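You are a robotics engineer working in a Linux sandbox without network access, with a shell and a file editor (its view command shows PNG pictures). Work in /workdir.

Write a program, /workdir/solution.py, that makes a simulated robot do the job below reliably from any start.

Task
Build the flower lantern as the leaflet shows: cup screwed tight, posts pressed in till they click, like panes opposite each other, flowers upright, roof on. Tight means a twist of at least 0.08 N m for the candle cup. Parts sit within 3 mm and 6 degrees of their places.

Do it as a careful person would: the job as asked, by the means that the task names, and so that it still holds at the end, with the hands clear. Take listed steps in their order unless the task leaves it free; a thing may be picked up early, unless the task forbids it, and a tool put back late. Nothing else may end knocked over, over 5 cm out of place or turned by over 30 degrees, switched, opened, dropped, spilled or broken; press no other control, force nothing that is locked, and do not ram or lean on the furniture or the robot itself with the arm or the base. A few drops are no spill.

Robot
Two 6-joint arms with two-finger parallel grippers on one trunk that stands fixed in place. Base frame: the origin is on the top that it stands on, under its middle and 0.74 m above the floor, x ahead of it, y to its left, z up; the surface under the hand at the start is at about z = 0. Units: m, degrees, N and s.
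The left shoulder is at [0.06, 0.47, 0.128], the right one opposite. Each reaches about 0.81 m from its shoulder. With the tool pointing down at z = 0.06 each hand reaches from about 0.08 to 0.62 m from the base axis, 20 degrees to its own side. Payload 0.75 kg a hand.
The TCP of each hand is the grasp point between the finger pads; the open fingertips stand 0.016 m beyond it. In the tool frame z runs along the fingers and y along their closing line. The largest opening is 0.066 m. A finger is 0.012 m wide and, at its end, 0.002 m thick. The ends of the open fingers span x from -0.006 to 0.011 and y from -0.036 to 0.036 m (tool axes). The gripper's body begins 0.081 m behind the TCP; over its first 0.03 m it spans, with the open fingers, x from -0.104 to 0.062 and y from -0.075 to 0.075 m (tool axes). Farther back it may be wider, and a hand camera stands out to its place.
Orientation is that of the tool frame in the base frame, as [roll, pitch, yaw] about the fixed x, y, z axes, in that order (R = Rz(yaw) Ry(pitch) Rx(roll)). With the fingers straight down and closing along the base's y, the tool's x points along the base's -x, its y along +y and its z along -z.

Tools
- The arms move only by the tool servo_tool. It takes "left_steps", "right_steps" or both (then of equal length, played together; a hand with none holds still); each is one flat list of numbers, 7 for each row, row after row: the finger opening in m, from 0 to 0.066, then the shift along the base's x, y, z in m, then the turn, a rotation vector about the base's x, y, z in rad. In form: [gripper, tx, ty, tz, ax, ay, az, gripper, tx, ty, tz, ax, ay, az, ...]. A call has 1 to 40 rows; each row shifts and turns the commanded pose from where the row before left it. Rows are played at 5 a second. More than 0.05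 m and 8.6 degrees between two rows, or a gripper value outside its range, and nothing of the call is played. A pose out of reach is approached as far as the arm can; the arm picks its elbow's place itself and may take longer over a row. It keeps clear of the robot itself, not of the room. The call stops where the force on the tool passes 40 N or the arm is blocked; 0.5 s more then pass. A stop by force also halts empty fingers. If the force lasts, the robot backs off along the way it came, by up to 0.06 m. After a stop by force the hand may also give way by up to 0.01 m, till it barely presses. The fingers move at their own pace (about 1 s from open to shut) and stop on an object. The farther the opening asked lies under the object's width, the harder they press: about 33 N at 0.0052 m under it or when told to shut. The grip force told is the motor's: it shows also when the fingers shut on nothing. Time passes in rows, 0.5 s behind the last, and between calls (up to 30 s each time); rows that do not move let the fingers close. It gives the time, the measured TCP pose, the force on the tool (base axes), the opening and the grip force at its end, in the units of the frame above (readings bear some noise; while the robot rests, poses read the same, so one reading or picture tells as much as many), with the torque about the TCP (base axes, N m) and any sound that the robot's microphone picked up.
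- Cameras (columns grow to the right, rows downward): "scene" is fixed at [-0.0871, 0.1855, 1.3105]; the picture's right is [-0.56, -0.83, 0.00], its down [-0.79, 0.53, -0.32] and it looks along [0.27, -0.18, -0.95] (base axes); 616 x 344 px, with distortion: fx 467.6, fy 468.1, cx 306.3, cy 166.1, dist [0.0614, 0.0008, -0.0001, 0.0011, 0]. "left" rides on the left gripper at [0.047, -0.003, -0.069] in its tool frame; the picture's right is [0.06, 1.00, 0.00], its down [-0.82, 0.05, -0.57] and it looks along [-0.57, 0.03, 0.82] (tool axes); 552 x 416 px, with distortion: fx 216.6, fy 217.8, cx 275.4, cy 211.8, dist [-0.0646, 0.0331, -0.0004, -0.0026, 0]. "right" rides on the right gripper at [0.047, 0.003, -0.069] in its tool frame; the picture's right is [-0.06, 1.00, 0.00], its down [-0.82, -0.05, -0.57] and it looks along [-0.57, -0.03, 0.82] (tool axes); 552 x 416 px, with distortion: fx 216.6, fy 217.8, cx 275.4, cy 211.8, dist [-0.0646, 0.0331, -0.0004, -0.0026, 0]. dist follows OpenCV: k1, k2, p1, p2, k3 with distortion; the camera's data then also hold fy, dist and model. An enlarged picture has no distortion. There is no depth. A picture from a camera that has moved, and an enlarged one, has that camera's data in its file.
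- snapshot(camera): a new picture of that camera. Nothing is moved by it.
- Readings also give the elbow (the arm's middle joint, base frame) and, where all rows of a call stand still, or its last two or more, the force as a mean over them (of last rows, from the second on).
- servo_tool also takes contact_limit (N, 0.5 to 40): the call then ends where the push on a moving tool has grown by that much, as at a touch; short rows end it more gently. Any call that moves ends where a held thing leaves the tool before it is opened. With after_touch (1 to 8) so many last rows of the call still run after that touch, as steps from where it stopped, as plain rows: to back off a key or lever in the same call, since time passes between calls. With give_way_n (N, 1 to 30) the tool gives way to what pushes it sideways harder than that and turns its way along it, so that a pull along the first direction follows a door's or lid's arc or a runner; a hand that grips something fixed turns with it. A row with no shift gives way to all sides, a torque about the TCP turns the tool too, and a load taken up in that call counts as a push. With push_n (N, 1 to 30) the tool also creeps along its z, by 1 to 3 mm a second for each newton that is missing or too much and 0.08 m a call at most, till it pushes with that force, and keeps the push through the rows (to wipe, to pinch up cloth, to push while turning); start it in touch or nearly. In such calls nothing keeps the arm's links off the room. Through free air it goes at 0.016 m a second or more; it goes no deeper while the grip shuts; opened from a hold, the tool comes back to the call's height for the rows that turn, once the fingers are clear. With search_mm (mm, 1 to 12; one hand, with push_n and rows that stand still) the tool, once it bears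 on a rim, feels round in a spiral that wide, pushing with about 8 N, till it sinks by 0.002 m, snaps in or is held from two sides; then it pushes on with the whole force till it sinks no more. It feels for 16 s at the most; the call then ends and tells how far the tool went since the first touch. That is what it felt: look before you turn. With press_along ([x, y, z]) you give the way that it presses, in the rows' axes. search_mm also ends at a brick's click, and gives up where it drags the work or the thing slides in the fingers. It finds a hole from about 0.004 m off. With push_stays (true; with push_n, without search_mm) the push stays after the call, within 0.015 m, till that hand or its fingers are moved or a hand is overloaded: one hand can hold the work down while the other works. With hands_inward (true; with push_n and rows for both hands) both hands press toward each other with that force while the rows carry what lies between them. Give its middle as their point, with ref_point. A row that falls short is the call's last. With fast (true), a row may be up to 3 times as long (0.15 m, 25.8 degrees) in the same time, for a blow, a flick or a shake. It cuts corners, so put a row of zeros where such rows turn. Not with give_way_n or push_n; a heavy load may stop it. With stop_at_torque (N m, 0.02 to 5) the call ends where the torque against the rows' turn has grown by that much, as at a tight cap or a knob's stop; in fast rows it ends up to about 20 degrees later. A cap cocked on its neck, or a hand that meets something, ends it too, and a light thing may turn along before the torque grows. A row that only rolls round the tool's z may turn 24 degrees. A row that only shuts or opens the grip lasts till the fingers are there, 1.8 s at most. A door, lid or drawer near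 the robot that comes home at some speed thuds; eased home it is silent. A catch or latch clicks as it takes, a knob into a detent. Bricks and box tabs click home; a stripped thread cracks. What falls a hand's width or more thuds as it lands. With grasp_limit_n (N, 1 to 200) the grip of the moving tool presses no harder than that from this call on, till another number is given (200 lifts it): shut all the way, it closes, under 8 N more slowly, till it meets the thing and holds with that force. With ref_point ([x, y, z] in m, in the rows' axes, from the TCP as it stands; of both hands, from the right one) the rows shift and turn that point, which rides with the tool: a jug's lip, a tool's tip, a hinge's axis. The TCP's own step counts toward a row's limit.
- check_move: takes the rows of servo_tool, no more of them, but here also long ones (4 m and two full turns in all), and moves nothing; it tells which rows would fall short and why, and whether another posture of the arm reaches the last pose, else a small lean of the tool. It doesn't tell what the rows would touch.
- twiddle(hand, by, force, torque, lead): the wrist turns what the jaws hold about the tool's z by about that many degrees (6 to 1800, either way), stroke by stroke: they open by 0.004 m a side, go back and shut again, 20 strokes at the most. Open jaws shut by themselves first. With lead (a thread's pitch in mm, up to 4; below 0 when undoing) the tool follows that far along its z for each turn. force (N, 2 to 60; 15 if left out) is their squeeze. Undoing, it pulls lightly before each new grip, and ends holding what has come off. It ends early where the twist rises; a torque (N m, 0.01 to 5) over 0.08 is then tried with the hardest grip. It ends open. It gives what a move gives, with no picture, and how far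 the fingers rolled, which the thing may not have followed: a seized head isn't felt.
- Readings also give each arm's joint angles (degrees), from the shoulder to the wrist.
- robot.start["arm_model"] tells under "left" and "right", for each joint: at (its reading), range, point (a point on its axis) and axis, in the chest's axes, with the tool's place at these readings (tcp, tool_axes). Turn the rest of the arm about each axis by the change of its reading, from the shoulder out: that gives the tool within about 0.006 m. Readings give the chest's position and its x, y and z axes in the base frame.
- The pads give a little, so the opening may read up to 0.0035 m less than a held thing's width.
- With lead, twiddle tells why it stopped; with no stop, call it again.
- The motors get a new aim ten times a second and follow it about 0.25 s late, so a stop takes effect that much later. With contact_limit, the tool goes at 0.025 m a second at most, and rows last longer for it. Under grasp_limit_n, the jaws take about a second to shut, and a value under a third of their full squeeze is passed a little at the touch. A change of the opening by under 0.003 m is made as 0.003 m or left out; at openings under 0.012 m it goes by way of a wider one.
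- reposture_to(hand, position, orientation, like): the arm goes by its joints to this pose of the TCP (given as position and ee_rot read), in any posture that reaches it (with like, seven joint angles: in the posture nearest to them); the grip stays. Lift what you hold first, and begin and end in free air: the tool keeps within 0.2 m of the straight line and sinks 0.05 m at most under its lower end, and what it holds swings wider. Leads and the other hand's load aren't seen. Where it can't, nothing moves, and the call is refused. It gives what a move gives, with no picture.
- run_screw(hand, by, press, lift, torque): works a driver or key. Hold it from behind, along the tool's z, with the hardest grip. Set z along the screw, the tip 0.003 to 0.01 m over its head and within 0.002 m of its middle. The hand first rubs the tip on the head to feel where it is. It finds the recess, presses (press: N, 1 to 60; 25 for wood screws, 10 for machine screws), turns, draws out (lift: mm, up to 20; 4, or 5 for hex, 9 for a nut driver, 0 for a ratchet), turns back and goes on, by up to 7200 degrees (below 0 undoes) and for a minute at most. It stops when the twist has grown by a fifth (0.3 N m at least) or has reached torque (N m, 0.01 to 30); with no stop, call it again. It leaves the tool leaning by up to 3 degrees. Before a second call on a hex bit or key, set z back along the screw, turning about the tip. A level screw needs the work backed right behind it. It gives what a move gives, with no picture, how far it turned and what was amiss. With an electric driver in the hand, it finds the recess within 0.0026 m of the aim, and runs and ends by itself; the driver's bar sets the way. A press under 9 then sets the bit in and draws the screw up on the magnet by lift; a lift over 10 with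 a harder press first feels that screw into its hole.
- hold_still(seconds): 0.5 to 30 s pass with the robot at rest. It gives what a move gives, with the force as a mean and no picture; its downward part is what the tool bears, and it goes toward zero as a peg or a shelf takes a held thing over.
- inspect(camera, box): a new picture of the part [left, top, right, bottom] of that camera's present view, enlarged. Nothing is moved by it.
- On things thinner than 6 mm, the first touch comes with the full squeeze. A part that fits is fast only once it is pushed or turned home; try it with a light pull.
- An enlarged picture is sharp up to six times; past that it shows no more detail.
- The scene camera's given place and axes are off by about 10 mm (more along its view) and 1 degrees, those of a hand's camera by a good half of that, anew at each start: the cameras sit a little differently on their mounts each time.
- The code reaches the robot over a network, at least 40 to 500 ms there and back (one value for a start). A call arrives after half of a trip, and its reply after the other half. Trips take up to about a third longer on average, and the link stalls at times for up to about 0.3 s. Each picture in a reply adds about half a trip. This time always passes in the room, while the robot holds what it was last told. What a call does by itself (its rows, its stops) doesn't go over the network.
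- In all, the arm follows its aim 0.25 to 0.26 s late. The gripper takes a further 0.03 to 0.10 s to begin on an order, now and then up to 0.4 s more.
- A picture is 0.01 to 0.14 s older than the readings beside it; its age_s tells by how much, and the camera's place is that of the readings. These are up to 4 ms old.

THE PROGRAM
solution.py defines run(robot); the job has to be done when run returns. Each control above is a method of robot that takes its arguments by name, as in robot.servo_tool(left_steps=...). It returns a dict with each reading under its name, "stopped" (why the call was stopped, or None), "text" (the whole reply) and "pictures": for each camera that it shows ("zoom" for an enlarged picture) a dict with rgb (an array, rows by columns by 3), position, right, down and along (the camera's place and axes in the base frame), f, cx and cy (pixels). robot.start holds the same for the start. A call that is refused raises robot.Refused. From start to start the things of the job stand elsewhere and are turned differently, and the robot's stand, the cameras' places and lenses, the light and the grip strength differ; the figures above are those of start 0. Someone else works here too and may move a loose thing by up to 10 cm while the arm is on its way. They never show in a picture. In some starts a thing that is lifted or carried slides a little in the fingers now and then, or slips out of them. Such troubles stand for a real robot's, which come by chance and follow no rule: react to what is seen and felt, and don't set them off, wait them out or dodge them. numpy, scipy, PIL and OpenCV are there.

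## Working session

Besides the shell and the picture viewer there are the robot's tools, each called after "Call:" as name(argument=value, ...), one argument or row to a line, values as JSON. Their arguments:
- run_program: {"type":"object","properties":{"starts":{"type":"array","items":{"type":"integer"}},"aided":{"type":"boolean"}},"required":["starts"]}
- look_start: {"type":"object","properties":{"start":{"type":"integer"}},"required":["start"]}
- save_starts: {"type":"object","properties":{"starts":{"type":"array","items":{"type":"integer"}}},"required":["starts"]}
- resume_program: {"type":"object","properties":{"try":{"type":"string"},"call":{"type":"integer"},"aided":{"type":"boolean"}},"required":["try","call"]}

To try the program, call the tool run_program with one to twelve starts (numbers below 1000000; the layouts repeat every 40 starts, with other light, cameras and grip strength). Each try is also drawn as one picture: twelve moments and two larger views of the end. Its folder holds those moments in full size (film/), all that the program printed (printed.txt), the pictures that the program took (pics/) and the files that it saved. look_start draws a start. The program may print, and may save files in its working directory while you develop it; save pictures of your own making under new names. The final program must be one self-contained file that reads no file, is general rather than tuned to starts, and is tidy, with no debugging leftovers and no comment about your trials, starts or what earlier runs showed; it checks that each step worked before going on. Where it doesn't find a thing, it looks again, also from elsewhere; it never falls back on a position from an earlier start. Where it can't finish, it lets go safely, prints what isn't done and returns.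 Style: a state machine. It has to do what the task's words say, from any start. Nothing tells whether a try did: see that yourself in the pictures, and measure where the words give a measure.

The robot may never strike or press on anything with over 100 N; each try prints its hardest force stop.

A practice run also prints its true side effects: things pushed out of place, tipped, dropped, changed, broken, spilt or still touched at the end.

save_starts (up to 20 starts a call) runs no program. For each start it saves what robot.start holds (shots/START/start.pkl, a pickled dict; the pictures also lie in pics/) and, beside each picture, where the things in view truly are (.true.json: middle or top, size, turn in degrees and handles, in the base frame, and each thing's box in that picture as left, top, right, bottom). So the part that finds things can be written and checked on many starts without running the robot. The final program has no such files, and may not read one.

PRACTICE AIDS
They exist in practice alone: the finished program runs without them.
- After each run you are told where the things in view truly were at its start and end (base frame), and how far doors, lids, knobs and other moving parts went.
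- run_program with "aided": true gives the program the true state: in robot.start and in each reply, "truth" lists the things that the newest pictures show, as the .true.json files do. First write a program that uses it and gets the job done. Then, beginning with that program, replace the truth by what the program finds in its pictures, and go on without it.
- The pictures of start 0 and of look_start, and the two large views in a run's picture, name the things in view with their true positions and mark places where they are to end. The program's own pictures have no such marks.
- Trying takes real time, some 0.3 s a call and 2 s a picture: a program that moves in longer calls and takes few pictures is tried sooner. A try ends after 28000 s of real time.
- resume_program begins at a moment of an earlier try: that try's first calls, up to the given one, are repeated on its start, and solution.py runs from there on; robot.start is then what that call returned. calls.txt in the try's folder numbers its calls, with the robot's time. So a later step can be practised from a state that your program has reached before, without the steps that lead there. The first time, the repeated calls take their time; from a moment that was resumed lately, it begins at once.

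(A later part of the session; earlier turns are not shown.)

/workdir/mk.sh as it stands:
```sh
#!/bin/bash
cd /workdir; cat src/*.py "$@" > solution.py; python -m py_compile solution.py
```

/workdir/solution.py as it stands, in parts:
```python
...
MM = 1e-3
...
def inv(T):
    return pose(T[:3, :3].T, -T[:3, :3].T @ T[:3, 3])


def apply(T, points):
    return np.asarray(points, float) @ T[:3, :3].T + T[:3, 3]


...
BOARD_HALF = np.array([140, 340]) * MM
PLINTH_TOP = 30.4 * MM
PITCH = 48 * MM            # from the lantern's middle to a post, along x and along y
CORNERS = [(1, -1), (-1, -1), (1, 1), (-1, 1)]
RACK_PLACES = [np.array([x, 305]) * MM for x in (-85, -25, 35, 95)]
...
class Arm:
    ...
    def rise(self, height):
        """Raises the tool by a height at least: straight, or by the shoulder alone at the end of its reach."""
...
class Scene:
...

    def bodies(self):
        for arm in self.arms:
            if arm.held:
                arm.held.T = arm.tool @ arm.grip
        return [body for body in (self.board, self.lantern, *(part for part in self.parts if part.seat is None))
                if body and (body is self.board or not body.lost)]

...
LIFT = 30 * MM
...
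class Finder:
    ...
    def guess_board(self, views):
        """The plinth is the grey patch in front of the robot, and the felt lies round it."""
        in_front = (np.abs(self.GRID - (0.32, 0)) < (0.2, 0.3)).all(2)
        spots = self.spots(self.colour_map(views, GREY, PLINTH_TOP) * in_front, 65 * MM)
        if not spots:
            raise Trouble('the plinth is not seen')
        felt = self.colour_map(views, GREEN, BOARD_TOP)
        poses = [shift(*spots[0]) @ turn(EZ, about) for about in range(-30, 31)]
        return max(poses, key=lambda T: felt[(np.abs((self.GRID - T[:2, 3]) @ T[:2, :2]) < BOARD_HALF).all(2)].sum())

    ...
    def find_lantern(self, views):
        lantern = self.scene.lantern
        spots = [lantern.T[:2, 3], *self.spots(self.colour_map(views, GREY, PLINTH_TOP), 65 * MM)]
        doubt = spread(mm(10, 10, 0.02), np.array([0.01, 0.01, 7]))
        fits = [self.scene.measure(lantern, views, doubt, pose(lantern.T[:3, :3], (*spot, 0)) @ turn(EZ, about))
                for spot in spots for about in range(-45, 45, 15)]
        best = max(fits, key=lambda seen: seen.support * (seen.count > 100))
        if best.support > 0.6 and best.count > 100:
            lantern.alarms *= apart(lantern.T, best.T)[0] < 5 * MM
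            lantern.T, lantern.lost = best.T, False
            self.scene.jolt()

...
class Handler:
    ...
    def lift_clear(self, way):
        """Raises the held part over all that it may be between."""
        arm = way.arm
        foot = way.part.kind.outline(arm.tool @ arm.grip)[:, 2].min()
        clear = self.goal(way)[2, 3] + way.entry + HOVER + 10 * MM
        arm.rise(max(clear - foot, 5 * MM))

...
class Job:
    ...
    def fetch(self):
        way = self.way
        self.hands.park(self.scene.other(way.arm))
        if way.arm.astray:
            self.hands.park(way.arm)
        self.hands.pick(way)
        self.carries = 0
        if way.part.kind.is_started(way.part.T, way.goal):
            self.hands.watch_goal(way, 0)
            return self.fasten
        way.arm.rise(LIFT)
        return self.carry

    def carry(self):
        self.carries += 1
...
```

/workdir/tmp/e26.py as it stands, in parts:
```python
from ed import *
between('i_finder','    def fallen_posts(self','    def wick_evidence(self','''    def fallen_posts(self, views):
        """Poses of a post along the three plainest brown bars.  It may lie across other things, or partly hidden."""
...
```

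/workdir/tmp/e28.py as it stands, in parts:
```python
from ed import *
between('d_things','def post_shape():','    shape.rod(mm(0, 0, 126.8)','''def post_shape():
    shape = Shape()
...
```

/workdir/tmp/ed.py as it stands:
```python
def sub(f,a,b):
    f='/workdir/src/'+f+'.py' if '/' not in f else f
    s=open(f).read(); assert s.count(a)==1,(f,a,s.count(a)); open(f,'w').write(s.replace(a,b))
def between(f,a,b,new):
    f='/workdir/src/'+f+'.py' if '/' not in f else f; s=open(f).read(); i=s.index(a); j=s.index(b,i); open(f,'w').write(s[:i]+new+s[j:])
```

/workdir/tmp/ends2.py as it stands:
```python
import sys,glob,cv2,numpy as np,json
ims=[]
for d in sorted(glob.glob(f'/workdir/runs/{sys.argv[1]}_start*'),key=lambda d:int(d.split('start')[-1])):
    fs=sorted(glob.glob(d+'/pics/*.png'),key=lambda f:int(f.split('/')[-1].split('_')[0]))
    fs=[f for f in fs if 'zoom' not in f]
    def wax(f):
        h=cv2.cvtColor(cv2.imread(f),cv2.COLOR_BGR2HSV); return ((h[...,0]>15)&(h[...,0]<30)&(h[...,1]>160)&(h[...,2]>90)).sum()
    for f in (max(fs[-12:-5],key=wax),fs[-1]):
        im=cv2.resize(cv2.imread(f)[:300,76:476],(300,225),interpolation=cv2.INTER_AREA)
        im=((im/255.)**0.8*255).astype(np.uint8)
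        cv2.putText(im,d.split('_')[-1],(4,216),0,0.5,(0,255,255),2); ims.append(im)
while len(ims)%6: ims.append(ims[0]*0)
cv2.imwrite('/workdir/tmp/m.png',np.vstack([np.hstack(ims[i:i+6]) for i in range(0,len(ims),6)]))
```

```bash
cd /workdir; cat > tmp/e33.py <<'EOF'
from ed import *
sub('d_things','''PLINTH_TOP = 30.4 * MM
''','''PLINTH_TOP = 30.4 * MM
PLINTH_HALF = 65 * MM
''')
sub('g_scene','''    def bodies(self):''','''    def is_over_plinth(self, point):
        return (np.abs(apply(inv(self.lantern.T), point)[:2]) < PLINTH_HALF).all()

    def bodies(self):''')
sub('k_job','''        way.arm.rise(LIFT)
''','''        way.arm.rise(LIFT)
        if self.scene.is_over_plinth(way.part.T[:3, 3]):
            self.hands.lift_clear(way)
''')
sub('i_finder','''GREY, PLINTH_TOP) * in_front, 65 * MM)''','''GREY, PLINTH_TOP) * in_front, PLINTH_HALF)''')
sub('i_finder','''GREY, PLINTH_TOP), 65 * MM)]''','''GREY, PLINTH_TOP), PLINTH_HALF)]''')
EOF
(cd tmp; python e33.py); ./mk.sh; python tmp/lint.py; python -c "import solution"; awk 'length>120' solution.py | wc -l; cp solution.py tmp/final_031.py; rm -rf tmp/src_031; cp -r src tmp/src_031; diff tmp/final_028.py solution.py; grep -c -E "DEV|pickle|open\(" solution.py; md5sum solution.py
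```

```text
attrs never read set()
funcs never called []
2298 lines
0
396a397
> PLINTH_HALF = 65 * MM
1133a1135,1137
>     def is_over_plinth(self, point):
>         return (np.abs(apply(inv(self.lantern.T), point)[:2]) < PLINTH_HALF).all()
> 
1589c1593
<         spots = self.spots(self.colour_map(views, GREY, PLINTH_TOP) * in_front, 65 * MM)
---
>         spots = self.spots(self.colour_map(views, GREY, PLINTH_TOP) * in_front, PLINTH_HALF)
1775c1779
<         spots = [lantern.T[:2, 3], *self.spots(self.colour_map(views, GREY, PLINTH_TOP), 65 * MM)]
---
>         spots = [lantern.T[:2, 3], *self.spots(self.colour_map(views, GREY, PLINTH_TOP), PLINTH_HALF)]
1851c1855
<         fits = [self.scene.measure(part, views, part.cov, T) for T in (part.T, raised(part.T, -above))]
---
>         fits = [self.scene.measure(part, views, part.cov, T) for T in (part.T, raised(part.T, -above), goal)]
1854c1858
<         if part.kind is PANE and above < way.short + 4 * MM:
---
>         if part.kind is PANE and (above < way.short + 4 * MM or abs(seen.T[2, 3] - goal[2, 3]) < 2 * MM):
2170a2175,2176
>         if self.scene.is_over_plinth(way.part.T[:3, 3]):
>             self.hands.lift_clear(way)
0
32bae68d45a0d3db92223aa7683a7f97  solution.py
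```

Call:
run_program(
  starts=[114,115,116,119,129,132,139,140,141,143,148,153],
  aided=false,
)

```text
start 114: the program ran to its end; ended at 1596 s after 972 calls; force stops 0; side effects: none; picture: runs/031_start114/film.png
truly, at the start (base frame, m): lantern plinth middle [0.263, 0.044, 0.025], turned -91.0 degrees; beeswax candle middle [0.445, 0.41, 0.032], turned -71.0 degrees; lavender pane middle [0.319, -0.113, 0.067], turned -91.0 degrees; heather pane middle [0.316, -0.238, 0.067], turned -91.0 degrees; heather pane middle [0.2, -0.11, 0.067], turned -91.0 degrees; lavender pane middle [0.196, -0.235, 0.067], turned -91.0 degrees; lantern roof middle [0.323, 0.222, 0.04], turned -91.0 degrees; candle cup middle [0.174, 0.245, 0.024], turned -123.0 degrees; grooved post middle [0.186, 0.351, 0.081], turned -91.0 degrees; grooved post middle [0.246, 0.349, 0.081], turned -91.0 degrees; grooved post middle [0.306, 0.348, 0.081], turned -91.0 degrees; grooved post middle [0.366, 0.346, 0.081], turned -91.0 degrees; flower lantern work board middle [0.263, 0.044, 0.014], turned -91.0 degrees; flower lantern leaflet middle [0.56, 0.026, 0.133], turned -83.0 degrees; pink fluted bead middle [0.383, 0.5, 0.023], turned -90.0 degrees; purple square bead middle [0.253, 0.5, 0.024], turned -42.0 degrees
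truly, at the end (base frame, m): lantern plinth middle [0.265, 0.041, 0.025], turned -92.0 degrees; beeswax candle middle [0.265, 0.04, 0.075], turned -131.0 degrees; lavender pane middle [0.313, 0.039, 0.087], turned -92.0 degrees; heather pane middle [0.263, -0.007, 0.087], turned -2.0 degrees; heather pane middle [0.267, 0.088, 0.087], turned -2.0 degrees; lavender pane middle [0.217, 0.042, 0.087], turned -92.0 degrees; lantern roof middle [0.265, 0.041, 0.175], turned -92.0 degrees; candle cup middle [0.265, 0.041, 0.044], turned -123.0 degrees; grooved post middle [0.219, 0.09, 0.089], turned -92.0 degrees; grooved post middle [0.311, -0.009, 0.089], turned -92.0 degrees; grooved post middle [0.315, 0.087, 0.089], turned -92.0 degrees; grooved post middle [0.215, -0.006, 0.089], turned 178.0 degrees; purple square bead middle [0.253, 0.5, 0.024], turned -42.0 degrees; pink fluted bead middle [0.383, 0.5, 0.023], turned -90.0 degrees; blue cone bead middle [0.383, 0.6, 0.025], turned -90.0 degrees; flower lantern work board middle [0.264, 0.043, 0.014], turned -91.0 degrees
The cup is in place.
The candle is in place.
The post is in place.
The post is in place.
The post is in place.
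The post is in place.
The lavender pane is in place.
The lavender pane is in place.
The heather pane is in place.
The heather pane is in place.
The roof is in place.
The lantern is built.

start 115: the program ran to its end; ended at 1562 s after 889 calls; force stops 0; side effects: none; picture: runs/031_start115/film.png
truly, at the start (base frame, m): lantern plinth middle [0.363, 0.0, 0.025], turned -90.0 degrees; beeswax candle middle [0.356, 0.361, 0.032], turned 1.0 degrees; lavender pane middle [0.423, -0.155, 0.067], turned -90.0 degrees; heather pane middle [0.423, -0.28, 0.067], turned -90.0 degrees; heather pane middle [0.303, -0.155, 0.067], turned -90.0 degrees; lavender pane middle [0.303, -0.28, 0.067], turned -90.0 degrees; lantern roof middle [0.377, 0.173, 0.04], turned -105.0 degrees; candle cup middle [0.182, 0.182, 0.013], turned -99.0 degrees; grooved post middle [0.278, 0.305, 0.081], turned -90.0 degrees; grooved post middle [0.338, 0.305, 0.081], turned -90.0 degrees; grooved post middle [0.398, 0.305, 0.081], turned -90.0 degrees; grooved post middle [0.458, 0.305, 0.081], turned -90.0 degrees; flower lantern work board middle [0.363, 0.0, 0.014], turned -90.0 degrees; flower lantern leaflet middle [0.621, -0.002, 0.133], turned -91.0 degrees; purple square bead middle [0.303, 0.45, 0.024], turned -42.0 degrees; pink fluted bead middle [0.433, 0.45, 0.023], turned -90.0 degrees
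truly, at the end (base frame, m): lantern plinth middle [0.364, -0.001, 0.025], turned -90.0 degrees; beeswax candle middle [0.363, -0.001, 0.075], turned -43.0 degrees; lavender pane middle [0.316, -0.001, 0.087], turned -90.0 degrees; heather pane middle [0.364, -0.049, 0.087], turned 0.0 degrees; heather pane middle [0.364, 0.047, 0.087], turned 0.0 degrees; lavender pane middle [0.412, -0.001, 0.087], turned -90.0 degrees; lantern roof middle [0.364, -0.001, 0.175], turned -90.0 degrees; candle cup middle [0.364, -0.001, 0.044], turned -78.0 degrees; grooved post middle [0.412, -0.049, 0.089], turned -90.0 degrees; grooved post middle [0.316, -0.049, 0.089], turned -91.0 degrees; grooved post middle [0.412, 0.047, 0.089], turned -91.0 degrees; grooved post middle [0.316, 0.047, 0.089], turned -91.0 degrees; purple square bead middle [0.303, 0.45, 0.024], turned -42.0 degrees; green ball bead middle [0.293, 0.55, 0.029], turned -90.0 degrees; pink fluted bead middle [0.433, 0.45, 0.023], turned -90.0 degrees; blue cone bead middle [0.433, 0.55, 0.025], turned -90.0 degrees
The cup is in place.
The candle is in place.
The post is in place.
The post is in place.
The post is in place.
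The post is in place.
The lavender pane is in place.
The lavender pane is in place.
The heather pane is in place.
The heather pane is in place.
The roof is in place.
The lantern is built.

start 116: the program ran to its end; ended at 1318 s after 876 calls; force stops 0; side effects: none; picture: runs/031_start116/film.png
truly, at the start (base frame, m): lantern plinth middle [0.294, -0.035, 0.025], turned -89.0 degrees; beeswax candle middle [0.513, 0.318, 0.032], turned 122.0 degrees; lavender pane middle [0.357, -0.189, 0.067], turned -89.0 degrees; heather pane middle [0.36, -0.314, 0.067], turned -89.0 degrees; heather pane middle [0.237, -0.192, 0.067], turned -89.0 degrees; lavender pane middle [0.24, -0.316, 0.067], turned -89.0 degrees; lantern roof middle [0.298, 0.152, 0.04], turned -114.0 degrees; candle cup middle [0.117, 0.082, 0.013], turned 126.0 degrees; grooved post middle [0.201, 0.268, 0.081], turned -89.0 degrees; grooved post middle [0.261, 0.269, 0.081], turned -89.0 degrees; grooved post middle [0.321, 0.271, 0.081], turned -89.0 degrees; grooved post middle [0.381, 0.272, 0.081], turned -89.0 degrees; flower lantern work board middle [0.294, -0.035, 0.014], turned -89.0 degrees; flower lantern leaflet middle [0.567, -0.043, 0.133], turned -91.0 degrees; purple square bead middle [0.253, 0.45, 0.024], turned -42.0 degrees; pink fluted bead middle [0.383, 0.45, 0.023], turned -90.0 degrees
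truly, at the end (base frame, m): lantern plinth middle [0.295, -0.038, 0.025], turned -87.0 degrees; beeswax candle middle [0.296, -0.039, 0.075], turned 64.0 degrees; lavender pane middle [0.343, -0.036, 0.087], turned -87.0 degrees; heather pane middle [0.294, 0.01, 0.087], turned 3.0 degrees; heather pane middle [0.298, -0.086, 0.087], turned 3.0 degrees; lavender pane middle [0.248, -0.041, 0.087], turned -87.0 degrees; lantern roof middle [0.295, -0.038, 0.175], turned -87.0 degrees; grooved post middle [0.25, -0.089, 0.089], turned -88.0 degrees; grooved post middle [0.346, -0.084, 0.089], turned -87.0 degrees; grooved post middle [0.341, 0.012, 0.089], turned -87.0 degrees; grooved post middle [0.245, 0.007, 0.089], turned -89.0 degrees; purple square bead middle [0.253, 0.45, 0.024], turned -42.0 degrees; pink fluted bead middle [0.383, 0.45, 0.023], turned -90.0 degrees; green ball bead middle [0.243, 0.55, 0.029], turned -90.0 degrees; candle dish middle [0.313, 0.68, 0.026], turned -90.0 degrees
The cup is in place.
The candle is in place.
The post is in place.
The post is in place.
The post is in place.
The post is in place.
The lavender pane is in place.
The lavender pane is in place.
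The heather pane is in place.
The heather pane is in place.
The roof is in place.
The lantern is built.

start 119: the program ran to its end; ended at 1372 s after 897 calls; force stops 0; side effects: none; picture: runs/031_start119/film.png
truly, at the start (base frame, m): lantern plinth middle [0.341, -0.075, 0.025], turned -93.0 degrees; beeswax candle middle [0.15, 0.174, 0.019], turned -99.0 degrees; lavender pane middle [0.393, -0.233, 0.067], turned -93.0 degrees; heather pane middle [0.386, -0.358, 0.067], turned -93.0 degrees; heather pane middle [0.273, -0.227, 0.067], turned -93.0 degrees; lavender pane middle [0.267, -0.352, 0.067], turned -93.0 degrees; lantern roof middle [0.405, 0.102, 0.04], turned -93.0 degrees; candle cup middle [0.183, 0.055, 0.013], turned -65.0 degrees; grooved post middle [0.271, 0.233, 0.081], turned -93.0 degrees; grooved post middle [0.331, 0.23, 0.081], turned -93.0 degrees; grooved post middle [0.391, 0.227, 0.081], turned -93.0 degrees; grooved post middle [0.451, 0.224, 0.081], turned -93.0 degrees; flower lantern work board middle [0.341, -0.075, 0.014], turned -93.0 degrees; flower lantern leaflet middle [0.623, -0.032, 0.133], turned -89.0 degrees; purple square bead middle [0.303, 0.4, 0.024], turned -42.0 degrees; pink fluted bead middle [0.433, 0.4, 0.023], turned -90.0 degrees
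truly, at the end (base frame, m): lantern plinth middle [0.342, -0.074, 0.025], turned -93.0 degrees; beeswax candle middle [0.342, -0.075, 0.075], turned -36.0 degrees; lavender pane middle [0.389, -0.077, 0.087], turned -93.0 degrees; heather pane middle [0.344, -0.026, 0.087], turned -3.0 degrees; heather pane middle [0.34, -0.122, 0.087], turned -3.0 degrees; lavender pane middle [0.294, -0.071, 0.087], turned -93.0 degrees; lantern roof middle [0.341, -0.074, 0.175], turned -93.0 degrees; candle cup middle [0.342, -0.074, 0.044], turned -79.0 degrees; grooved post middle [0.387, -0.125, 0.089], turned -93.0 degrees; grooved post middle [0.291, -0.12, 0.089], turned -93.0 degrees; grooved post middle [0.392, -0.029, 0.089], turned -93.0 degrees; grooved post middle [0.296, -0.024, 0.089], turned -93.0 degrees; purple square bead middle [0.303, 0.4, 0.024], turned -42.0 degrees; green ball bead middle [0.293, 0.5, 0.029], turned -90.0 degrees; pink fluted bead middle [0.433, 0.4, 0.023], turned -90.0 degrees; blue cone bead middle [0.433, 0.5, 0.025], turned -90.0 degrees
The cup is in place.
The candle is in place.
The post is in place.
The post is in place.
The post is in place.
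The post is in place.
The lavender pane is in place.
The lavender pane is in place.
The heather pane is in place.
The heather pane is in place.
The roof is in place.
The lantern is built.

start 129: the program ran to its end; ended at 1664 s after 977 calls; force stops 0; side effects: none; picture: runs/031_start129/film.png
truly, at the start (base frame, m): lantern plinth middle [0.316, -0.117, 0.025], turned -90.0 degrees; beeswax candle middle [0.113, 0.03, 0.019], turned -89.0 degrees; lavender pane middle [0.377, -0.272, 0.067], turned -90.0 degrees; heather pane middle [0.378, -0.397, 0.067], turned -90.0 degrees; heather pane middle [0.257, -0.272, 0.067], turned -90.0 degrees; lavender pane middle [0.258, -0.397, 0.067], turned -90.0 degrees; lantern roof middle [0.365, 0.071, 0.04], turned 47.0 degrees; candle cup middle [0.138, 0.193, 0.013], turned 105.0 degrees; grooved post middle [0.23, 0.187, 0.081], turned -90.0 degrees; grooved post middle [0.29, 0.188, 0.081], turned -90.0 degrees; grooved post middle [0.35, 0.188, 0.081], turned -90.0 degrees; grooved post middle [0.41, 0.188, 0.081], turned -90.0 degrees; flower lantern work board middle [0.316, -0.117, 0.014], turned -90.0 degrees; flower lantern leaflet middle [0.582, -0.1, 0.133], turned -90.0 degrees; pink fluted bead middle [0.383, 0.35, 0.023], turned -90.0 degrees; purple square bead middle [0.253, 0.35, 0.024], turned -42.0 degrees
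truly, at the end (base frame, m): lantern plinth middle [0.319, -0.114, 0.025], turned -90.0 degrees; beeswax candle middle [0.32, -0.113, 0.075], turned -99.0 degrees; lavender pane middle [0.367, -0.113, 0.087], turned -90.0 degrees; heather pane middle [0.319, -0.066, 0.087], turned 0.0 degrees; heather pane middle [0.32, -0.161, 0.087], turned 0.0 degrees; lavender pane middle [0.271, -0.113, 0.087], turned -90.0 degrees; lantern roof middle [0.319, -0.113, 0.175], turned 90.0 degrees; grooved post middle [0.367, -0.161, 0.089], turned -90.0 degrees; grooved post middle [0.271, -0.162, 0.089], turned -90.0 degrees; grooved post middle [0.367, -0.065, 0.089], turned -90.0 degrees; grooved post middle [0.271, -0.066, 0.089], turned -90.0 degrees; purple square bead middle [0.253, 0.35, 0.024], turned -42.0 degrees; green ball bead middle [0.243, 0.45, 0.029], turned -90.0 degrees; pink fluted bead middle [0.383, 0.35, 0.023], turned -90.0 degrees; blue cone bead middle [0.383, 0.45, 0.025], turned -90.0 degrees; candle dish middle [0.313, 0.58, 0.026], turned -90.0 degrees
The cup is in place.
The candle is in place.
The post is in place.
The post is in place.
The post is in place.
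The post is in place.
The lavender pane is in place.
The lavender pane is in place.
The heather pane is in place.
The heather pane is in place.
The roof is in place.
The lantern is built.

start 132: the program ran to its end; ended at 1528 s after 894 calls; force stops 0; side effects: none; picture: runs/031_start132/film.png
truly, at the start (base frame, m): lantern plinth middle [0.363, 0.05, 0.025], turned -90.0 degrees; beeswax candle middle [0.57, 0.325, 0.019], turned 81.0 degrees; lavender pane middle [0.423, -0.105, 0.067], turned -90.0 degrees; heather pane middle [0.423, -0.23, 0.067], turned -90.0 degrees; heather pane middle [0.303, -0.105, 0.067], turned -90.0 degrees; lavender pane middle [0.303, -0.23, 0.067], turned -90.0 degrees; lantern roof middle [0.418, 0.23, 0.04], turned -90.0 degrees; candle cup middle [0.184, 0.344, 0.013], turned 29.0 degrees; grooved post middle [0.278, 0.355, 0.081], turned -90.0 degrees; grooved post middle [0.338, 0.355, 0.081], turned -90.0 degrees; grooved post middle [0.398, 0.355, 0.081], turned -90.0 degrees; grooved post middle [0.458, 0.355, 0.081], turned -90.0 degrees; flower lantern work board middle [0.363, 0.05, 0.014], turned -90.0 degrees; flower lantern leaflet middle [0.621, 0.021, 0.133], turned -89.0 degrees; pink fluted bead middle [0.433, 0.5, 0.023], turned -90.0 degrees; purple square bead middle [0.303, 0.5, 0.024], turned -42.0 degrees
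truly, at the end (base frame, m): lantern plinth middle [0.364, 0.048, 0.025], turned -90.0 degrees; beeswax candle middle [0.364, 0.048, 0.075], turned 28.0 degrees; lavender pane middle [0.315, 0.048, 0.087], turned -90.0 degrees; heather pane middle [0.364, 0.001, 0.087], turned 0.0 degrees; heather pane middle [0.364, 0.096, 0.087], turned 1.0 degrees; lavender pane middle [0.412, 0.048, 0.087], turned -90.0 degrees; lantern roof middle [0.363, 0.049, 0.175], turned -90.0 degrees; candle cup middle [0.364, 0.048, 0.044], turned 14.0 degrees; grooved post middle [0.412, 0.0, 0.089], turned -90.0 degrees; grooved post middle [0.316, 0.0, 0.089], turned -90.0 degrees; grooved post middle [0.412, 0.096, 0.089], turned -90.0 degrees; grooved post middle [0.316, 0.096, 0.089], turned -90.0 degrees; purple square bead middle [0.303, 0.5, 0.024], turned -42.0 degrees; pink fluted bead middle [0.433, 0.5, 0.023], turned -90.0 degrees; green ball bead middle [0.293, 0.6, 0.029], turned -90.0 degrees; blue cone bead middle [0.433, 0.6, 0.025], turned -90.0 degrees
The cup is in place.
Setback in "choose": the wick is not seen
Setback in "choose": the wick is not seen
The candle is in place.
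The post is in place.
The post is in place.
The post is in place.
The post is in place.
The lavender pane is in place.
The lavender pane is in place.
The heather pane is in place.
The heather pane is in place.
The roof is in place.
The lantern is built.

start 139: the program ran to its end; ended at 1450 s after 912 calls; force stops 0; side effects: none; picture: runs/031_start139/film.png
truly, at the start (base frame, m): lantern plinth middle [0.321, -0.059, 0.025], turned -90.0 degrees; beeswax candle middle [0.248, 0.09, 0.043], turned 30.0 degrees; lavender pane middle [0.381, -0.214, 0.067], turned -90.0 degrees; heather pane middle [0.38, -0.339, 0.067], turned -90.0 degrees; heather pane middle [0.261, -0.214, 0.067], turned -90.0 degrees; lavender pane middle [0.26, -0.339, 0.067], turned -90.0 degrees; lantern roof middle [0.36, 0.134, 0.04], turned -180.0 degrees; candle cup middle [0.129, 0.163, 0.013], turned -133.0 degrees; grooved post middle [0.238, 0.246, 0.081], turned -90.0 degrees; grooved post middle [0.298, 0.246, 0.081], turned -90.0 degrees; grooved post middle [0.358, 0.246, 0.081], turned -90.0 degrees; grooved post middle [0.418, 0.246, 0.081], turned -90.0 degrees; flower lantern work board middle [0.321, -0.059, 0.014], turned -90.0 degrees; flower lantern leaflet middle [0.575, -0.046, 0.133], turned -90.0 degrees; pink fluted bead middle [0.383, 0.4, 0.023], turned -90.0 degrees; purple square bead middle [0.253, 0.4, 0.024], turned -42.0 degrees
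truly, at the end (base frame, m): lantern plinth middle [0.323, -0.057, 0.025], turned -89.0 degrees; beeswax candle middle [0.324, -0.057, 0.075], turned 29.0 degrees; lavender pane middle [0.371, -0.056, 0.087], turned -89.0 degrees; heather pane middle [0.323, -0.009, 0.087], turned 1.0 degrees; heather pane middle [0.324, -0.104, 0.087], turned 1.0 degrees; lavender pane middle [0.275, -0.057, 0.087], turned -89.0 degrees; lantern roof middle [0.323, -0.057, 0.175], turned 91.0 degrees; grooved post middle [0.371, -0.104, 0.089], turned -90.0 degrees; grooved post middle [0.275, -0.105, 0.089], turned -89.0 degrees; grooved post middle [0.37, -0.008, 0.089], turned -90.0 degrees; grooved post middle [0.274, -0.009, 0.089], turned -89.0 degrees; purple square bead middle [0.253, 0.4, 0.024], turned -42.0 degrees; green ball bead middle [0.243, 0.5, 0.029], turned -90.0 degrees; pink fluted bead middle [0.383, 0.4, 0.023], turned -90.0 degrees; blue cone bead middle [0.383, 0.5, 0.025], turned -90.0 degrees; candle dish middle [0.313, 0.63, 0.026], turned -90.0 degrees
The cup is in place.
The candle is in place.
The post is in place.
The post is in place.
The post is in place.
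The post is in place.
The lavender pane is in place.
The lavender pane is in place.
The heather pane is in place.
The heather pane is in place.
The roof is in place.
The lantern is built.

start 140: the program ran to its end; ended at 1919 s after 991 calls; force stops 0; side effects: none; picture: runs/031_start140/film.png
truly, at the start (base frame, m): lantern plinth middle [0.313, 0.0, 0.025], turned -90.0 degrees; beeswax candle middle [0.057, 0.135, 0.032], turned -146.0 degrees; lavender pane middle [0.373, -0.155, 0.067], turned -90.0 degrees; heather pane middle [0.373, -0.28, 0.067], turned -90.0 degrees; heather pane middle [0.253, -0.155, 0.067], turned -90.0 degrees; lavender pane middle [0.253, -0.28, 0.067], turned -90.0 degrees; lantern roof middle [0.369, 0.203, 0.04], turned -165.0 degrees; candle cup middle [0.135, 0.288, 0.013], turned 95.0 degrees; grooved post middle [0.228, 0.305, 0.081], turned -90.0 degrees; grooved post middle [0.288, 0.305, 0.081], turned -90.0 degrees; grooved post middle [0.348, 0.305, 0.081], turned -90.0 degrees; grooved post middle [0.408, 0.305, 0.081], turned -90.0 degrees; flower lantern work board middle [0.313, 0.0, 0.014], turned -90.0 degrees; flower lantern leaflet middle [0.582, 0.0, 0.133], turned -90.0 degrees; pink fluted bead middle [0.383, 0.45, 0.023], turned -90.0 degrees; purple square bead middle [0.253, 0.45, 0.024], turned -42.0 degrees
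truly, at the end (base frame, m): lantern plinth middle [0.313, 0.001, 0.025], turned -91.0 degrees; beeswax candle middle [0.314, 0.001, 0.075], turned -117.0 degrees; lavender pane middle [0.265, 0.003, 0.087], turned -91.0 degrees; heather pane middle [0.312, -0.047, 0.087], turned -1.0 degrees; heather pane middle [0.315, 0.049, 0.087], turned -1.0 degrees; lavender pane middle [0.362, 0.0, 0.087], turned -91.0 degrees; lantern roof middle [0.313, 0.001, 0.175], turned -91.0 degrees; candle cup middle [0.313, 0.001, 0.044], turned 92.0 degrees; grooved post middle [0.264, -0.046, 0.089], turned -92.0 degrees; grooved post middle [0.36, -0.048, 0.089], turned -92.0 degrees; grooved post middle [0.363, 0.048, 0.089], turned -92.0 degrees; grooved post middle [0.267, 0.05, 0.089], turned -92.0 degrees; purple square bead middle [0.253, 0.45, 0.024], turned -42.0 degrees; pink fluted bead middle [0.383, 0.45, 0.023], turned -90.0 degrees; green ball bead middle [0.243, 0.55, 0.029], turned -90.0 degrees; blue cone bead middle [0.383, 0.55, 0.025], turned -90.0 degrees
Setback in "choose": the cup is not where it was
Setback in "choose": the cup is not where it was
The cup is in place.
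Setback in "choose": the candle is not where it was
The candle is in place.
The post is in place.
The post is in place.
The post is in place.
The post is in place.
The lavender pane is in place.
The lavender pane is in place.
The heather pane is in place.
The heather pane is in place.
The roof is in place.
The lantern is built.

start 141: the program ran to its end; ended at 1473 s after 916 calls; force stops 0; side effects: none; picture: runs/031_start141/film.png
truly, at the start (base frame, m): lantern plinth middle [0.357, 0.11, 0.025], turned -88.0 degrees; beeswax candle middle [0.225, 0.182, 0.043], turned 79.0 degrees; lavender pane middle [0.421, -0.043, 0.067], turned -88.0 degrees; heather pane middle [0.425, -0.168, 0.067], turned -88.0 degrees; heather pane middle [0.302, -0.047, 0.067], turned -88.0 degrees; lavender pane middle [0.305, -0.172, 0.067], turned -88.0 degrees; lantern roof middle [0.427, 0.31, 0.04], turned 74.0 degrees; candle cup middle [0.201, 0.459, 0.018], turned -124.0 degrees; grooved post middle [0.264, 0.412, 0.081], turned -88.0 degrees; grooved post middle [0.324, 0.414, 0.081], turned -88.0 degrees; grooved post middle [0.384, 0.416, 0.081], turned -88.0 degrees; grooved post middle [0.444, 0.417, 0.081], turned -88.0 degrees; flower lantern work board middle [0.357, 0.11, 0.014], turned -88.0 degrees; pink fluted bead middle [0.433, 0.55, 0.023], turned -90.0 degrees; purple square bead middle [0.303, 0.55, 0.024], turned -42.0 degrees; blue cone bead middle [0.433, 0.65, 0.025], turned -90.0 degrees
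truly, at the end (base frame, m): lantern plinth middle [0.358, 0.108, 0.025], turned -89.0 degrees; beeswax candle middle [0.358, 0.108, 0.075], turned 98.0 degrees; lavender pane middle [0.405, 0.109, 0.087], turned -89.0 degrees; heather pane middle [0.359, 0.061, 0.087], turned -179.0 degrees; heather pane middle [0.357, 0.156, 0.087], turned 1.0 degrees; lavender pane middle [0.31, 0.107, 0.087], turned -89.0 degrees; lantern roof middle [0.358, 0.108, 0.175], turned 91.0 degrees; candle cup middle [0.358, 0.108, 0.044], turned 110.0 degrees; grooved post middle [0.405, 0.157, 0.089], turned -90.0 degrees; grooved post middle [0.407, 0.061, 0.089], turned -90.0 degrees; grooved post middle [0.309, 0.155, 0.089], turned -89.0 degrees; grooved post middle [0.311, 0.059, 0.089], turned -179.0 degrees; purple square bead middle [0.303, 0.55, 0.024], turned -42.0 degrees; pink fluted bead middle [0.433, 0.55, 0.023], turned -90.0 degrees; flower lantern work board middle [0.358, 0.109, 0.014], turned -88.0 degrees; green ball bead middle [0.293, 0.65, 0.029], turned -90.0 degrees
The cup is in place.
The candle is in place.
The post is in place.
The post is in place.
The post is in place.
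The post is in place.
The lavender pane is in place.
The lavender pane is in place.
The heather pane is in place.
The heather pane is in place.
The roof is in place.
The lantern is built.

start 143: the program ran to its end; ended at 1482 s after 912 calls; force stops 0; side effects: none; picture: runs/031_start143/film.png
truly, at the start (base frame, m): lantern plinth middle [0.312, -0.048, 0.025], turned -88.0 degrees; beeswax candle middle [0.048, 0.225, 0.032], turned -59.0 degrees; lavender pane middle [0.377, -0.201, 0.067], turned -88.0 degrees; heather pane middle [0.381, -0.326, 0.067], turned -88.0 degrees; heather pane middle [0.257, -0.205, 0.067], turned -88.0 degrees; lavender pane middle [0.261, -0.33, 0.067], turned -88.0 degrees; lantern roof middle [0.361, 0.134, 0.04], turned -88.0 degrees; candle cup middle [0.177, 0.188, 0.024], turned -152.0 degrees; grooved post middle [0.217, 0.254, 0.081], turned -88.0 degrees; grooved post middle [0.277, 0.256, 0.081], turned -88.0 degrees; grooved post middle [0.337, 0.258, 0.081], turned -88.0 degrees; grooved post middle [0.397, 0.26, 0.081], turned -88.0 degrees; flower lantern work board middle [0.312, -0.048, 0.014], turned -88.0 degrees; flower lantern leaflet middle [0.58, 0.028, 0.133], turned -89.0 degrees; pink fluted bead middle [0.383, 0.45, 0.023], turned -90.0 degrees; purple square bead middle [0.253, 0.45, 0.024], turned -42.0 degrees
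truly, at the end (base frame, m): lantern plinth middle [0.313, -0.045, 0.025], turned -89.0 degrees; beeswax candle middle [0.313, -0.045, 0.075], turned 6.0 degrees; lavender pane middle [0.361, -0.044, 0.087], turned -89.0 degrees; heather pane middle [0.313, 0.003, 0.087], turned 1.0 degrees; heather pane middle [0.314, -0.092, 0.087], turned 1.0 degrees; lavender pane middle [0.266, -0.045, 0.087], turned -89.0 degrees; lantern roof middle [0.313, -0.045, 0.175], turned -89.0 degrees; candle cup middle [0.313, -0.045, 0.044], turned -165.0 degrees; grooved post middle [0.266, -0.093, 0.089], turned -89.0 degrees; grooved post middle [0.362, -0.092, 0.089], turned -90.0 degrees; grooved post middle [0.361, 0.004, 0.089], turned -90.0 degrees; grooved post middle [0.265, 0.003, 0.089], turned -90.0 degrees; purple square bead middle [0.253, 0.45, 0.024], turned -42.0 degrees; pink fluted bead middle [0.383, 0.45, 0.023], turned -90.0 degrees; green ball bead middle [0.243, 0.55, 0.029], turned -90.0 degrees; candle dish middle [0.313, 0.68, 0.026], turned -90.0 degrees
The cup is in place.
The candle is in place.
The post is in place.
The post is in place.
The post is in place.
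The post is in place.
The lavender pane is in place.
The lavender pane is in place.
The heather pane is in place.
The heather pane is in place.
The roof is in place.
The lantern is built.

start 148: the program ran to its end; ended at 2009 s after 998 calls; force stops 0; side effects: none; picture: runs/031_start148/film.png
truly, at the start (base frame, m): lantern plinth middle [0.354, -0.139, 0.025], turned -88.0 degrees; beeswax candle middle [0.141, 0.062, 0.019], turned -84.0 degrees; lavender pane middle [0.42, -0.291, 0.067], turned -88.0 degrees; heather pane middle [0.425, -0.416, 0.067], turned -88.0 degrees; heather pane middle [0.3, -0.297, 0.067], turned -88.0 degrees; lavender pane middle [0.306, -0.421, 0.067], turned -88.0 degrees; lantern roof middle [0.401, 0.043, 0.04], turned -88.0 degrees; candle cup middle [0.269, 0.081, 0.024], turned 11.0 degrees; grooved post middle [0.256, 0.162, 0.081], turned -88.0 degrees; grooved post middle [0.315, 0.165, 0.081], turned -88.0 degrees; grooved post middle [0.375, 0.167, 0.081], turned -88.0 degrees; grooved post middle [0.435, 0.17, 0.081], turned -88.0 degrees; flower lantern work board middle [0.354, -0.139, 0.014], turned -88.0 degrees; purple square bead middle [0.303, 0.35, 0.024], turned -42.0 degrees; flower lantern leaflet middle [0.632, -0.1, 0.133], turned -90.0 degrees; pink fluted bead middle [0.433, 0.35, 0.023], turned -90.0 degrees
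truly, at the end (base frame, m): lantern plinth middle [0.356, -0.136, 0.025], turned -87.0 degrees; beeswax candle middle [0.357, -0.135, 0.075], turned -144.0 degrees; lavender pane middle [0.404, -0.134, 0.087], turned -87.0 degrees; heather pane middle [0.355, -0.087, 0.087], turned 3.0 degrees; heather pane middle [0.358, -0.183, 0.087], turned 3.0 degrees; lavender pane middle [0.308, -0.137, 0.087], turned -87.0 degrees; lantern roof middle [0.357, -0.136, 0.175], turned -88.0 degrees; grooved post middle [0.407, -0.181, 0.089], turned -88.0 degrees; grooved post middle [0.311, -0.186, 0.089], turned -177.0 degrees; grooved post middle [0.402, -0.085, 0.089], turned -89.0 degrees; grooved post middle [0.306, -0.09, 0.089], turned -87.0 degrees; purple square bead middle [0.303, 0.35, 0.024], turned -42.0 degrees; green ball bead middle [0.293, 0.45, 0.029], turned -90.0 degrees; pink fluted bead middle [0.433, 0.35, 0.023], turned -90.0 degrees; blue cone bead middle [0.433, 0.45, 0.025], turned -90.0 degrees; candle dish middle [0.363, 0.58, 0.026], turned -90.0 degrees
The cup is in place.
The candle is in place.
The post is in place.
The post is in place.
The post is in place.
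The post is in place.
The lavender pane is in place.
The lavender pane is in place.
The heather pane is in place.
The heather pane is in place.
Setback in "choose": the roof is not where it was
Setback in "choose": the roof is not where it was
Setback in "choose": the roof is not where it was
The roof is in place.
The lantern is built.

start 153: the program ran to its end; ended at 1396 s after 903 calls; force stops 0; side effects: none; picture: runs/031_start153/film.png
truly, at the start (base frame, m): lantern plinth middle [0.361, -0.117, 0.025], turned -90.0 degrees; beeswax candle middle [0.345, 0.278, 0.032], turned 167.0 degrees; lavender pane middle [0.421, -0.272, 0.067], turned -90.0 degrees; heather pane middle [0.421, -0.397, 0.067], turned -90.0 degrees; heather pane middle [0.301, -0.272, 0.067], turned -90.0 degrees; lavender pane middle [0.301, -0.397, 0.067], turned -90.0 degrees; lantern roof middle [0.416, 0.063, 0.04], turned -90.0 degrees; candle cup middle [0.237, 0.249, 0.013], turned -177.0 degrees; grooved post middle [0.276, 0.188, 0.081], turned -90.0 degrees; grooved post middle [0.336, 0.188, 0.081], turned -90.0 degrees; grooved post middle [0.396, 0.188, 0.081], turned -90.0 degrees; grooved post middle [0.456, 0.188, 0.081], turned -90.0 degrees; flower lantern work board middle [0.361, -0.117, 0.014], turned -90.0 degrees; flower lantern leaflet middle [0.628, -0.042, 0.133], turned -91.0 degrees; purple square bead middle [0.303, 0.4, 0.024], turned -42.0 degrees; pink fluted bead middle [0.433, 0.4, 0.023], turned -90.0 degrees
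truly, at the end (base frame, m): lantern plinth middle [0.363, -0.115, 0.025], turned -90.0 degrees; beeswax candle middle [0.363, -0.115, 0.075], turned 169.0 degrees; lavender pane middle [0.411, -0.114, 0.087], turned -90.0 degrees; heather pane middle [0.363, -0.067, 0.087], turned 0.0 degrees; heather pane middle [0.363, -0.162, 0.087], turned 0.0 degrees; lavender pane middle [0.315, -0.114, 0.087], turned -90.0 degrees; lantern roof middle [0.363, -0.114, 0.175], turned -90.0 degrees; grooved post middle [0.411, -0.163, 0.089], turned -179.0 degrees; grooved post middle [0.411, -0.067, 0.089], turned -90.0 degrees; grooved post middle [0.315, -0.067, 0.089], turned -90.0 degrees; grooved post middle [0.315, -0.163, 0.089], turned -91.0 degrees; purple square bead middle [0.303, 0.4, 0.024], turned -42.0 degrees; green ball bead middle [0.293, 0.5, 0.029], turned -90.0 degrees; pink fluted bead middle [0.433, 0.4, 0.023], turned -90.0 degrees; blue cone bead middle [0.433, 0.5, 0.025], turned -90.0 degrees; candle dish middle [0.363, 0.63, 0.026], turned -90.0 degrees
The cup is in place.
The candle is in place.
The post is in place.
The post is in place.
The post is in place.
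The post is in place.
The lavender pane is in place.
The lavender pane is in place.
The heather pane is in place.
The heather pane is in place.
The roof is in place.
The lantern is built.
```

```bash
cd /workdir && md5sum solution.py tmp/final_031.py && python tmp/ends2.py 031 && ls -la tmp/m.png
```

```text
32bae68d45a0d3db92223aa7683a7f97  solution.py
32bae68d45a0d3db92223aa7683a7f97  tmp/final_031.py
-rw-r--r-- 1 agent agent 2619322 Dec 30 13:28 tmp/m.png
```

View /workdir/tmp/m.png

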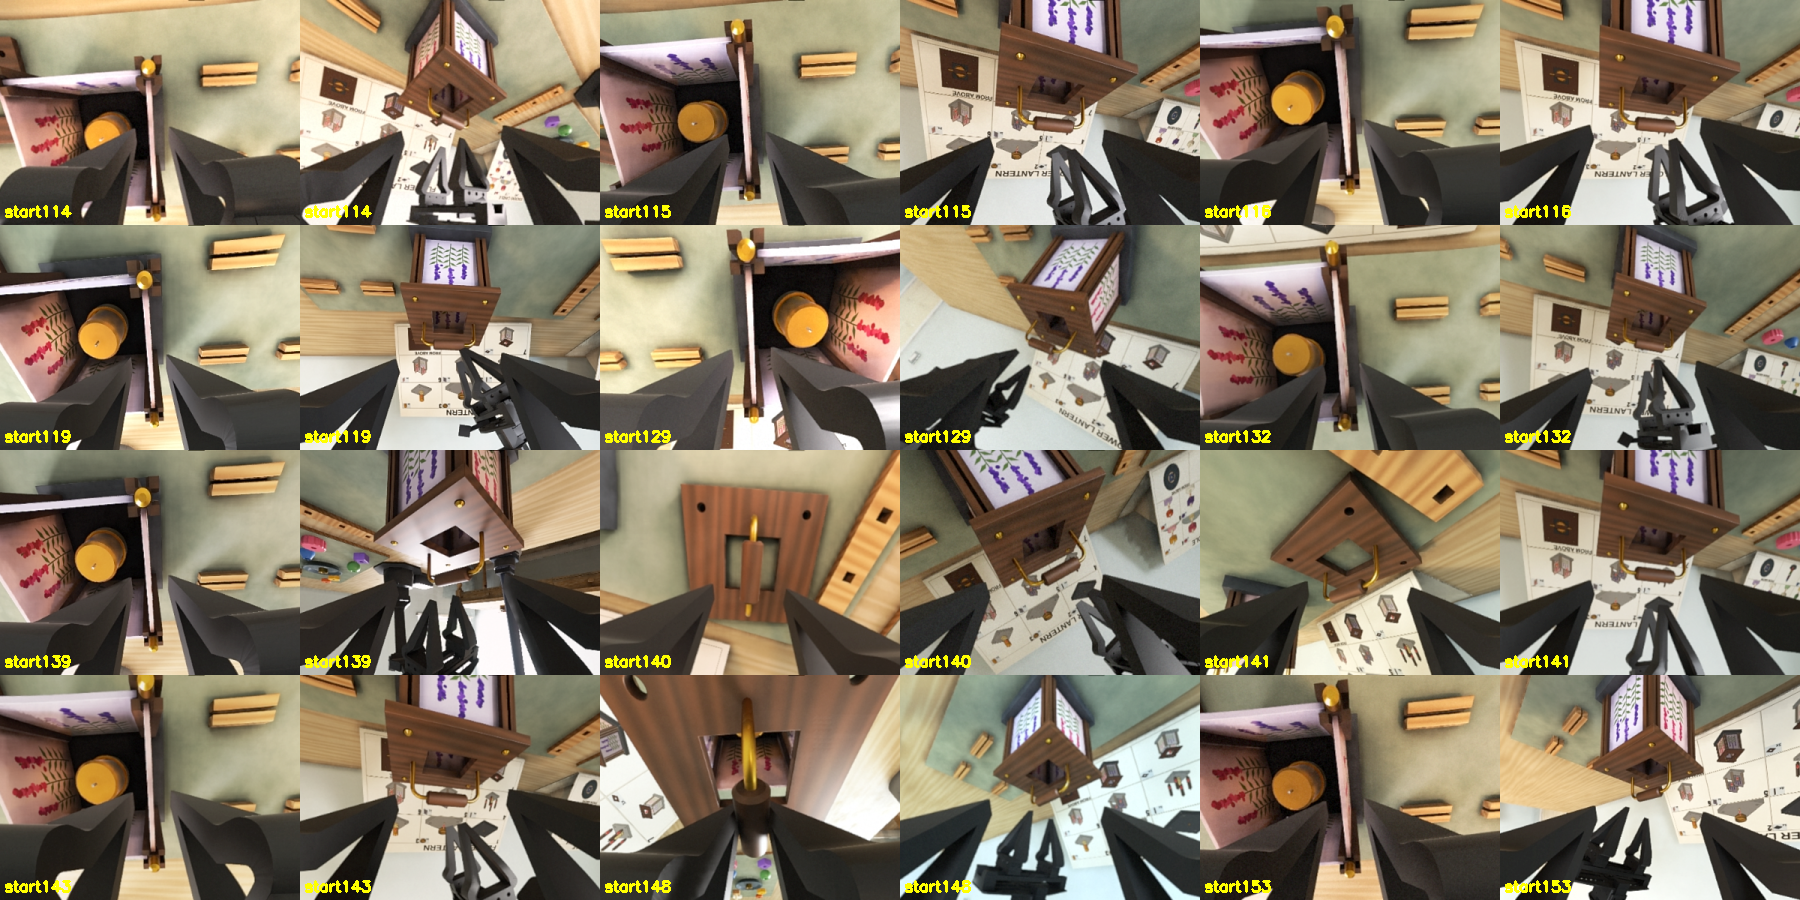

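```bash
cd /workdir && ls -d */ | head -30; ls -d tries/031* runs/031* 2>/dev/null | head -20; cat tmp/ends2.py
```

```text
__pycache__/
exp/
pics/
runs/
shots/
src/
start0/
tmp/
runs/031_start114
runs/031_start115
runs/031_start116
runs/031_start119
runs/031_start129
runs/031_start132
runs/031_start139
runs/031_start140
runs/031_start141
runs/031_start143
runs/031_start148
runs/031_start153
import sys,glob,cv2,numpy as np,json
ims=[]
for d in sorted(glob.glob(f'/workdir/runs/{sys.argv[1]}_start*'),key=lambda d:int(d.split('start')[-1])):
    fs=sorted(glob.glob(d+'/pics/*.png'),key=lambda f:int(f.split('/')[-1].split('_')[0]))
    fs=[f for f in fs if 'zoom' not in f]
    def wax(f):
        h=cv2.cvtColor(cv2.imread(f),cv2.COLOR_BGR2HSV); return ((h[...,0]>15)&(h[...,0]<30)&(h[...,1]>160)&(h[...,2]>90)).sum()
    for f in (max(fs[-12:-5],key=wax),fs[-1]):
        im=cv2.resize(cv2.imread(f)[:300,76:476],(300,225),interpolation=cv2.INTER_AREA)
        im=((im/255.)**0.8*255).astype(np.uint8)
        cv2.putText(im,d.split('_')[-1],(4,216),0,0.5,(0,255,255),2); ims.append(im)
while len(ims)%6: ims.append(ims[0]*0)
cv2.imwrite('/workdir/tmp/m.png',np.vstack([np.hstack(ims[i:i+6]) for i in range(0,len(ims),6)]))
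```

```bash
cd /workdir && md5sum solution.py && for s in 132 140 148; do echo "=== $s"; ls runs/031_start$s; cat runs/031_start$s/printed.txt | head -60; done
```

```text
32bae68d45a0d3db92223aa7683a7f97  solution.py
=== 132
calls.txt
film
film.png
pics
printed.txt
solution.py
The cup is in place.
Setback in "choose": the wick is not seen
Setback in "choose": the wick is not seen
The candle is in place.
The post is in place.
The post is in place.
The post is in place.
The post is in place.
The lavender pane is in place.
The lavender pane is in place.
The heather pane is in place.
The heather pane is in place.
The roof is in place.
The lantern is built.
=== 140
calls.txt
film
film.png
pics
printed.txt
solution.py
Setback in "choose": the cup is not where it was
Setback in "choose": the cup is not where it was
The cup is in place.
Setback in "choose": the candle is not where it was
The candle is in place.
The post is in place.
The post is in place.
The post is in place.
The post is in place.
The lavender pane is in place.
The lavender pane is in place.
The heather pane is in place.
The heather pane is in place.
The roof is in place.
The lantern is built.
=== 148
calls.txt
film
film.png
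pics
printed.txt
solution.py
The cup is in place.
The candle is in place.
The post is in place.
The post is in place.
The post is in place.
The post is in place.
The lavender pane is in place.
The lavender pane is in place.
The heather pane is in place.
The heather pane is in place.
Setback in "choose": the roof is not where it was
Setback in "choose": the roof is not where it was
Setback in "choose": the roof is not where it was
The roof is in place.
The lantern is built.
```

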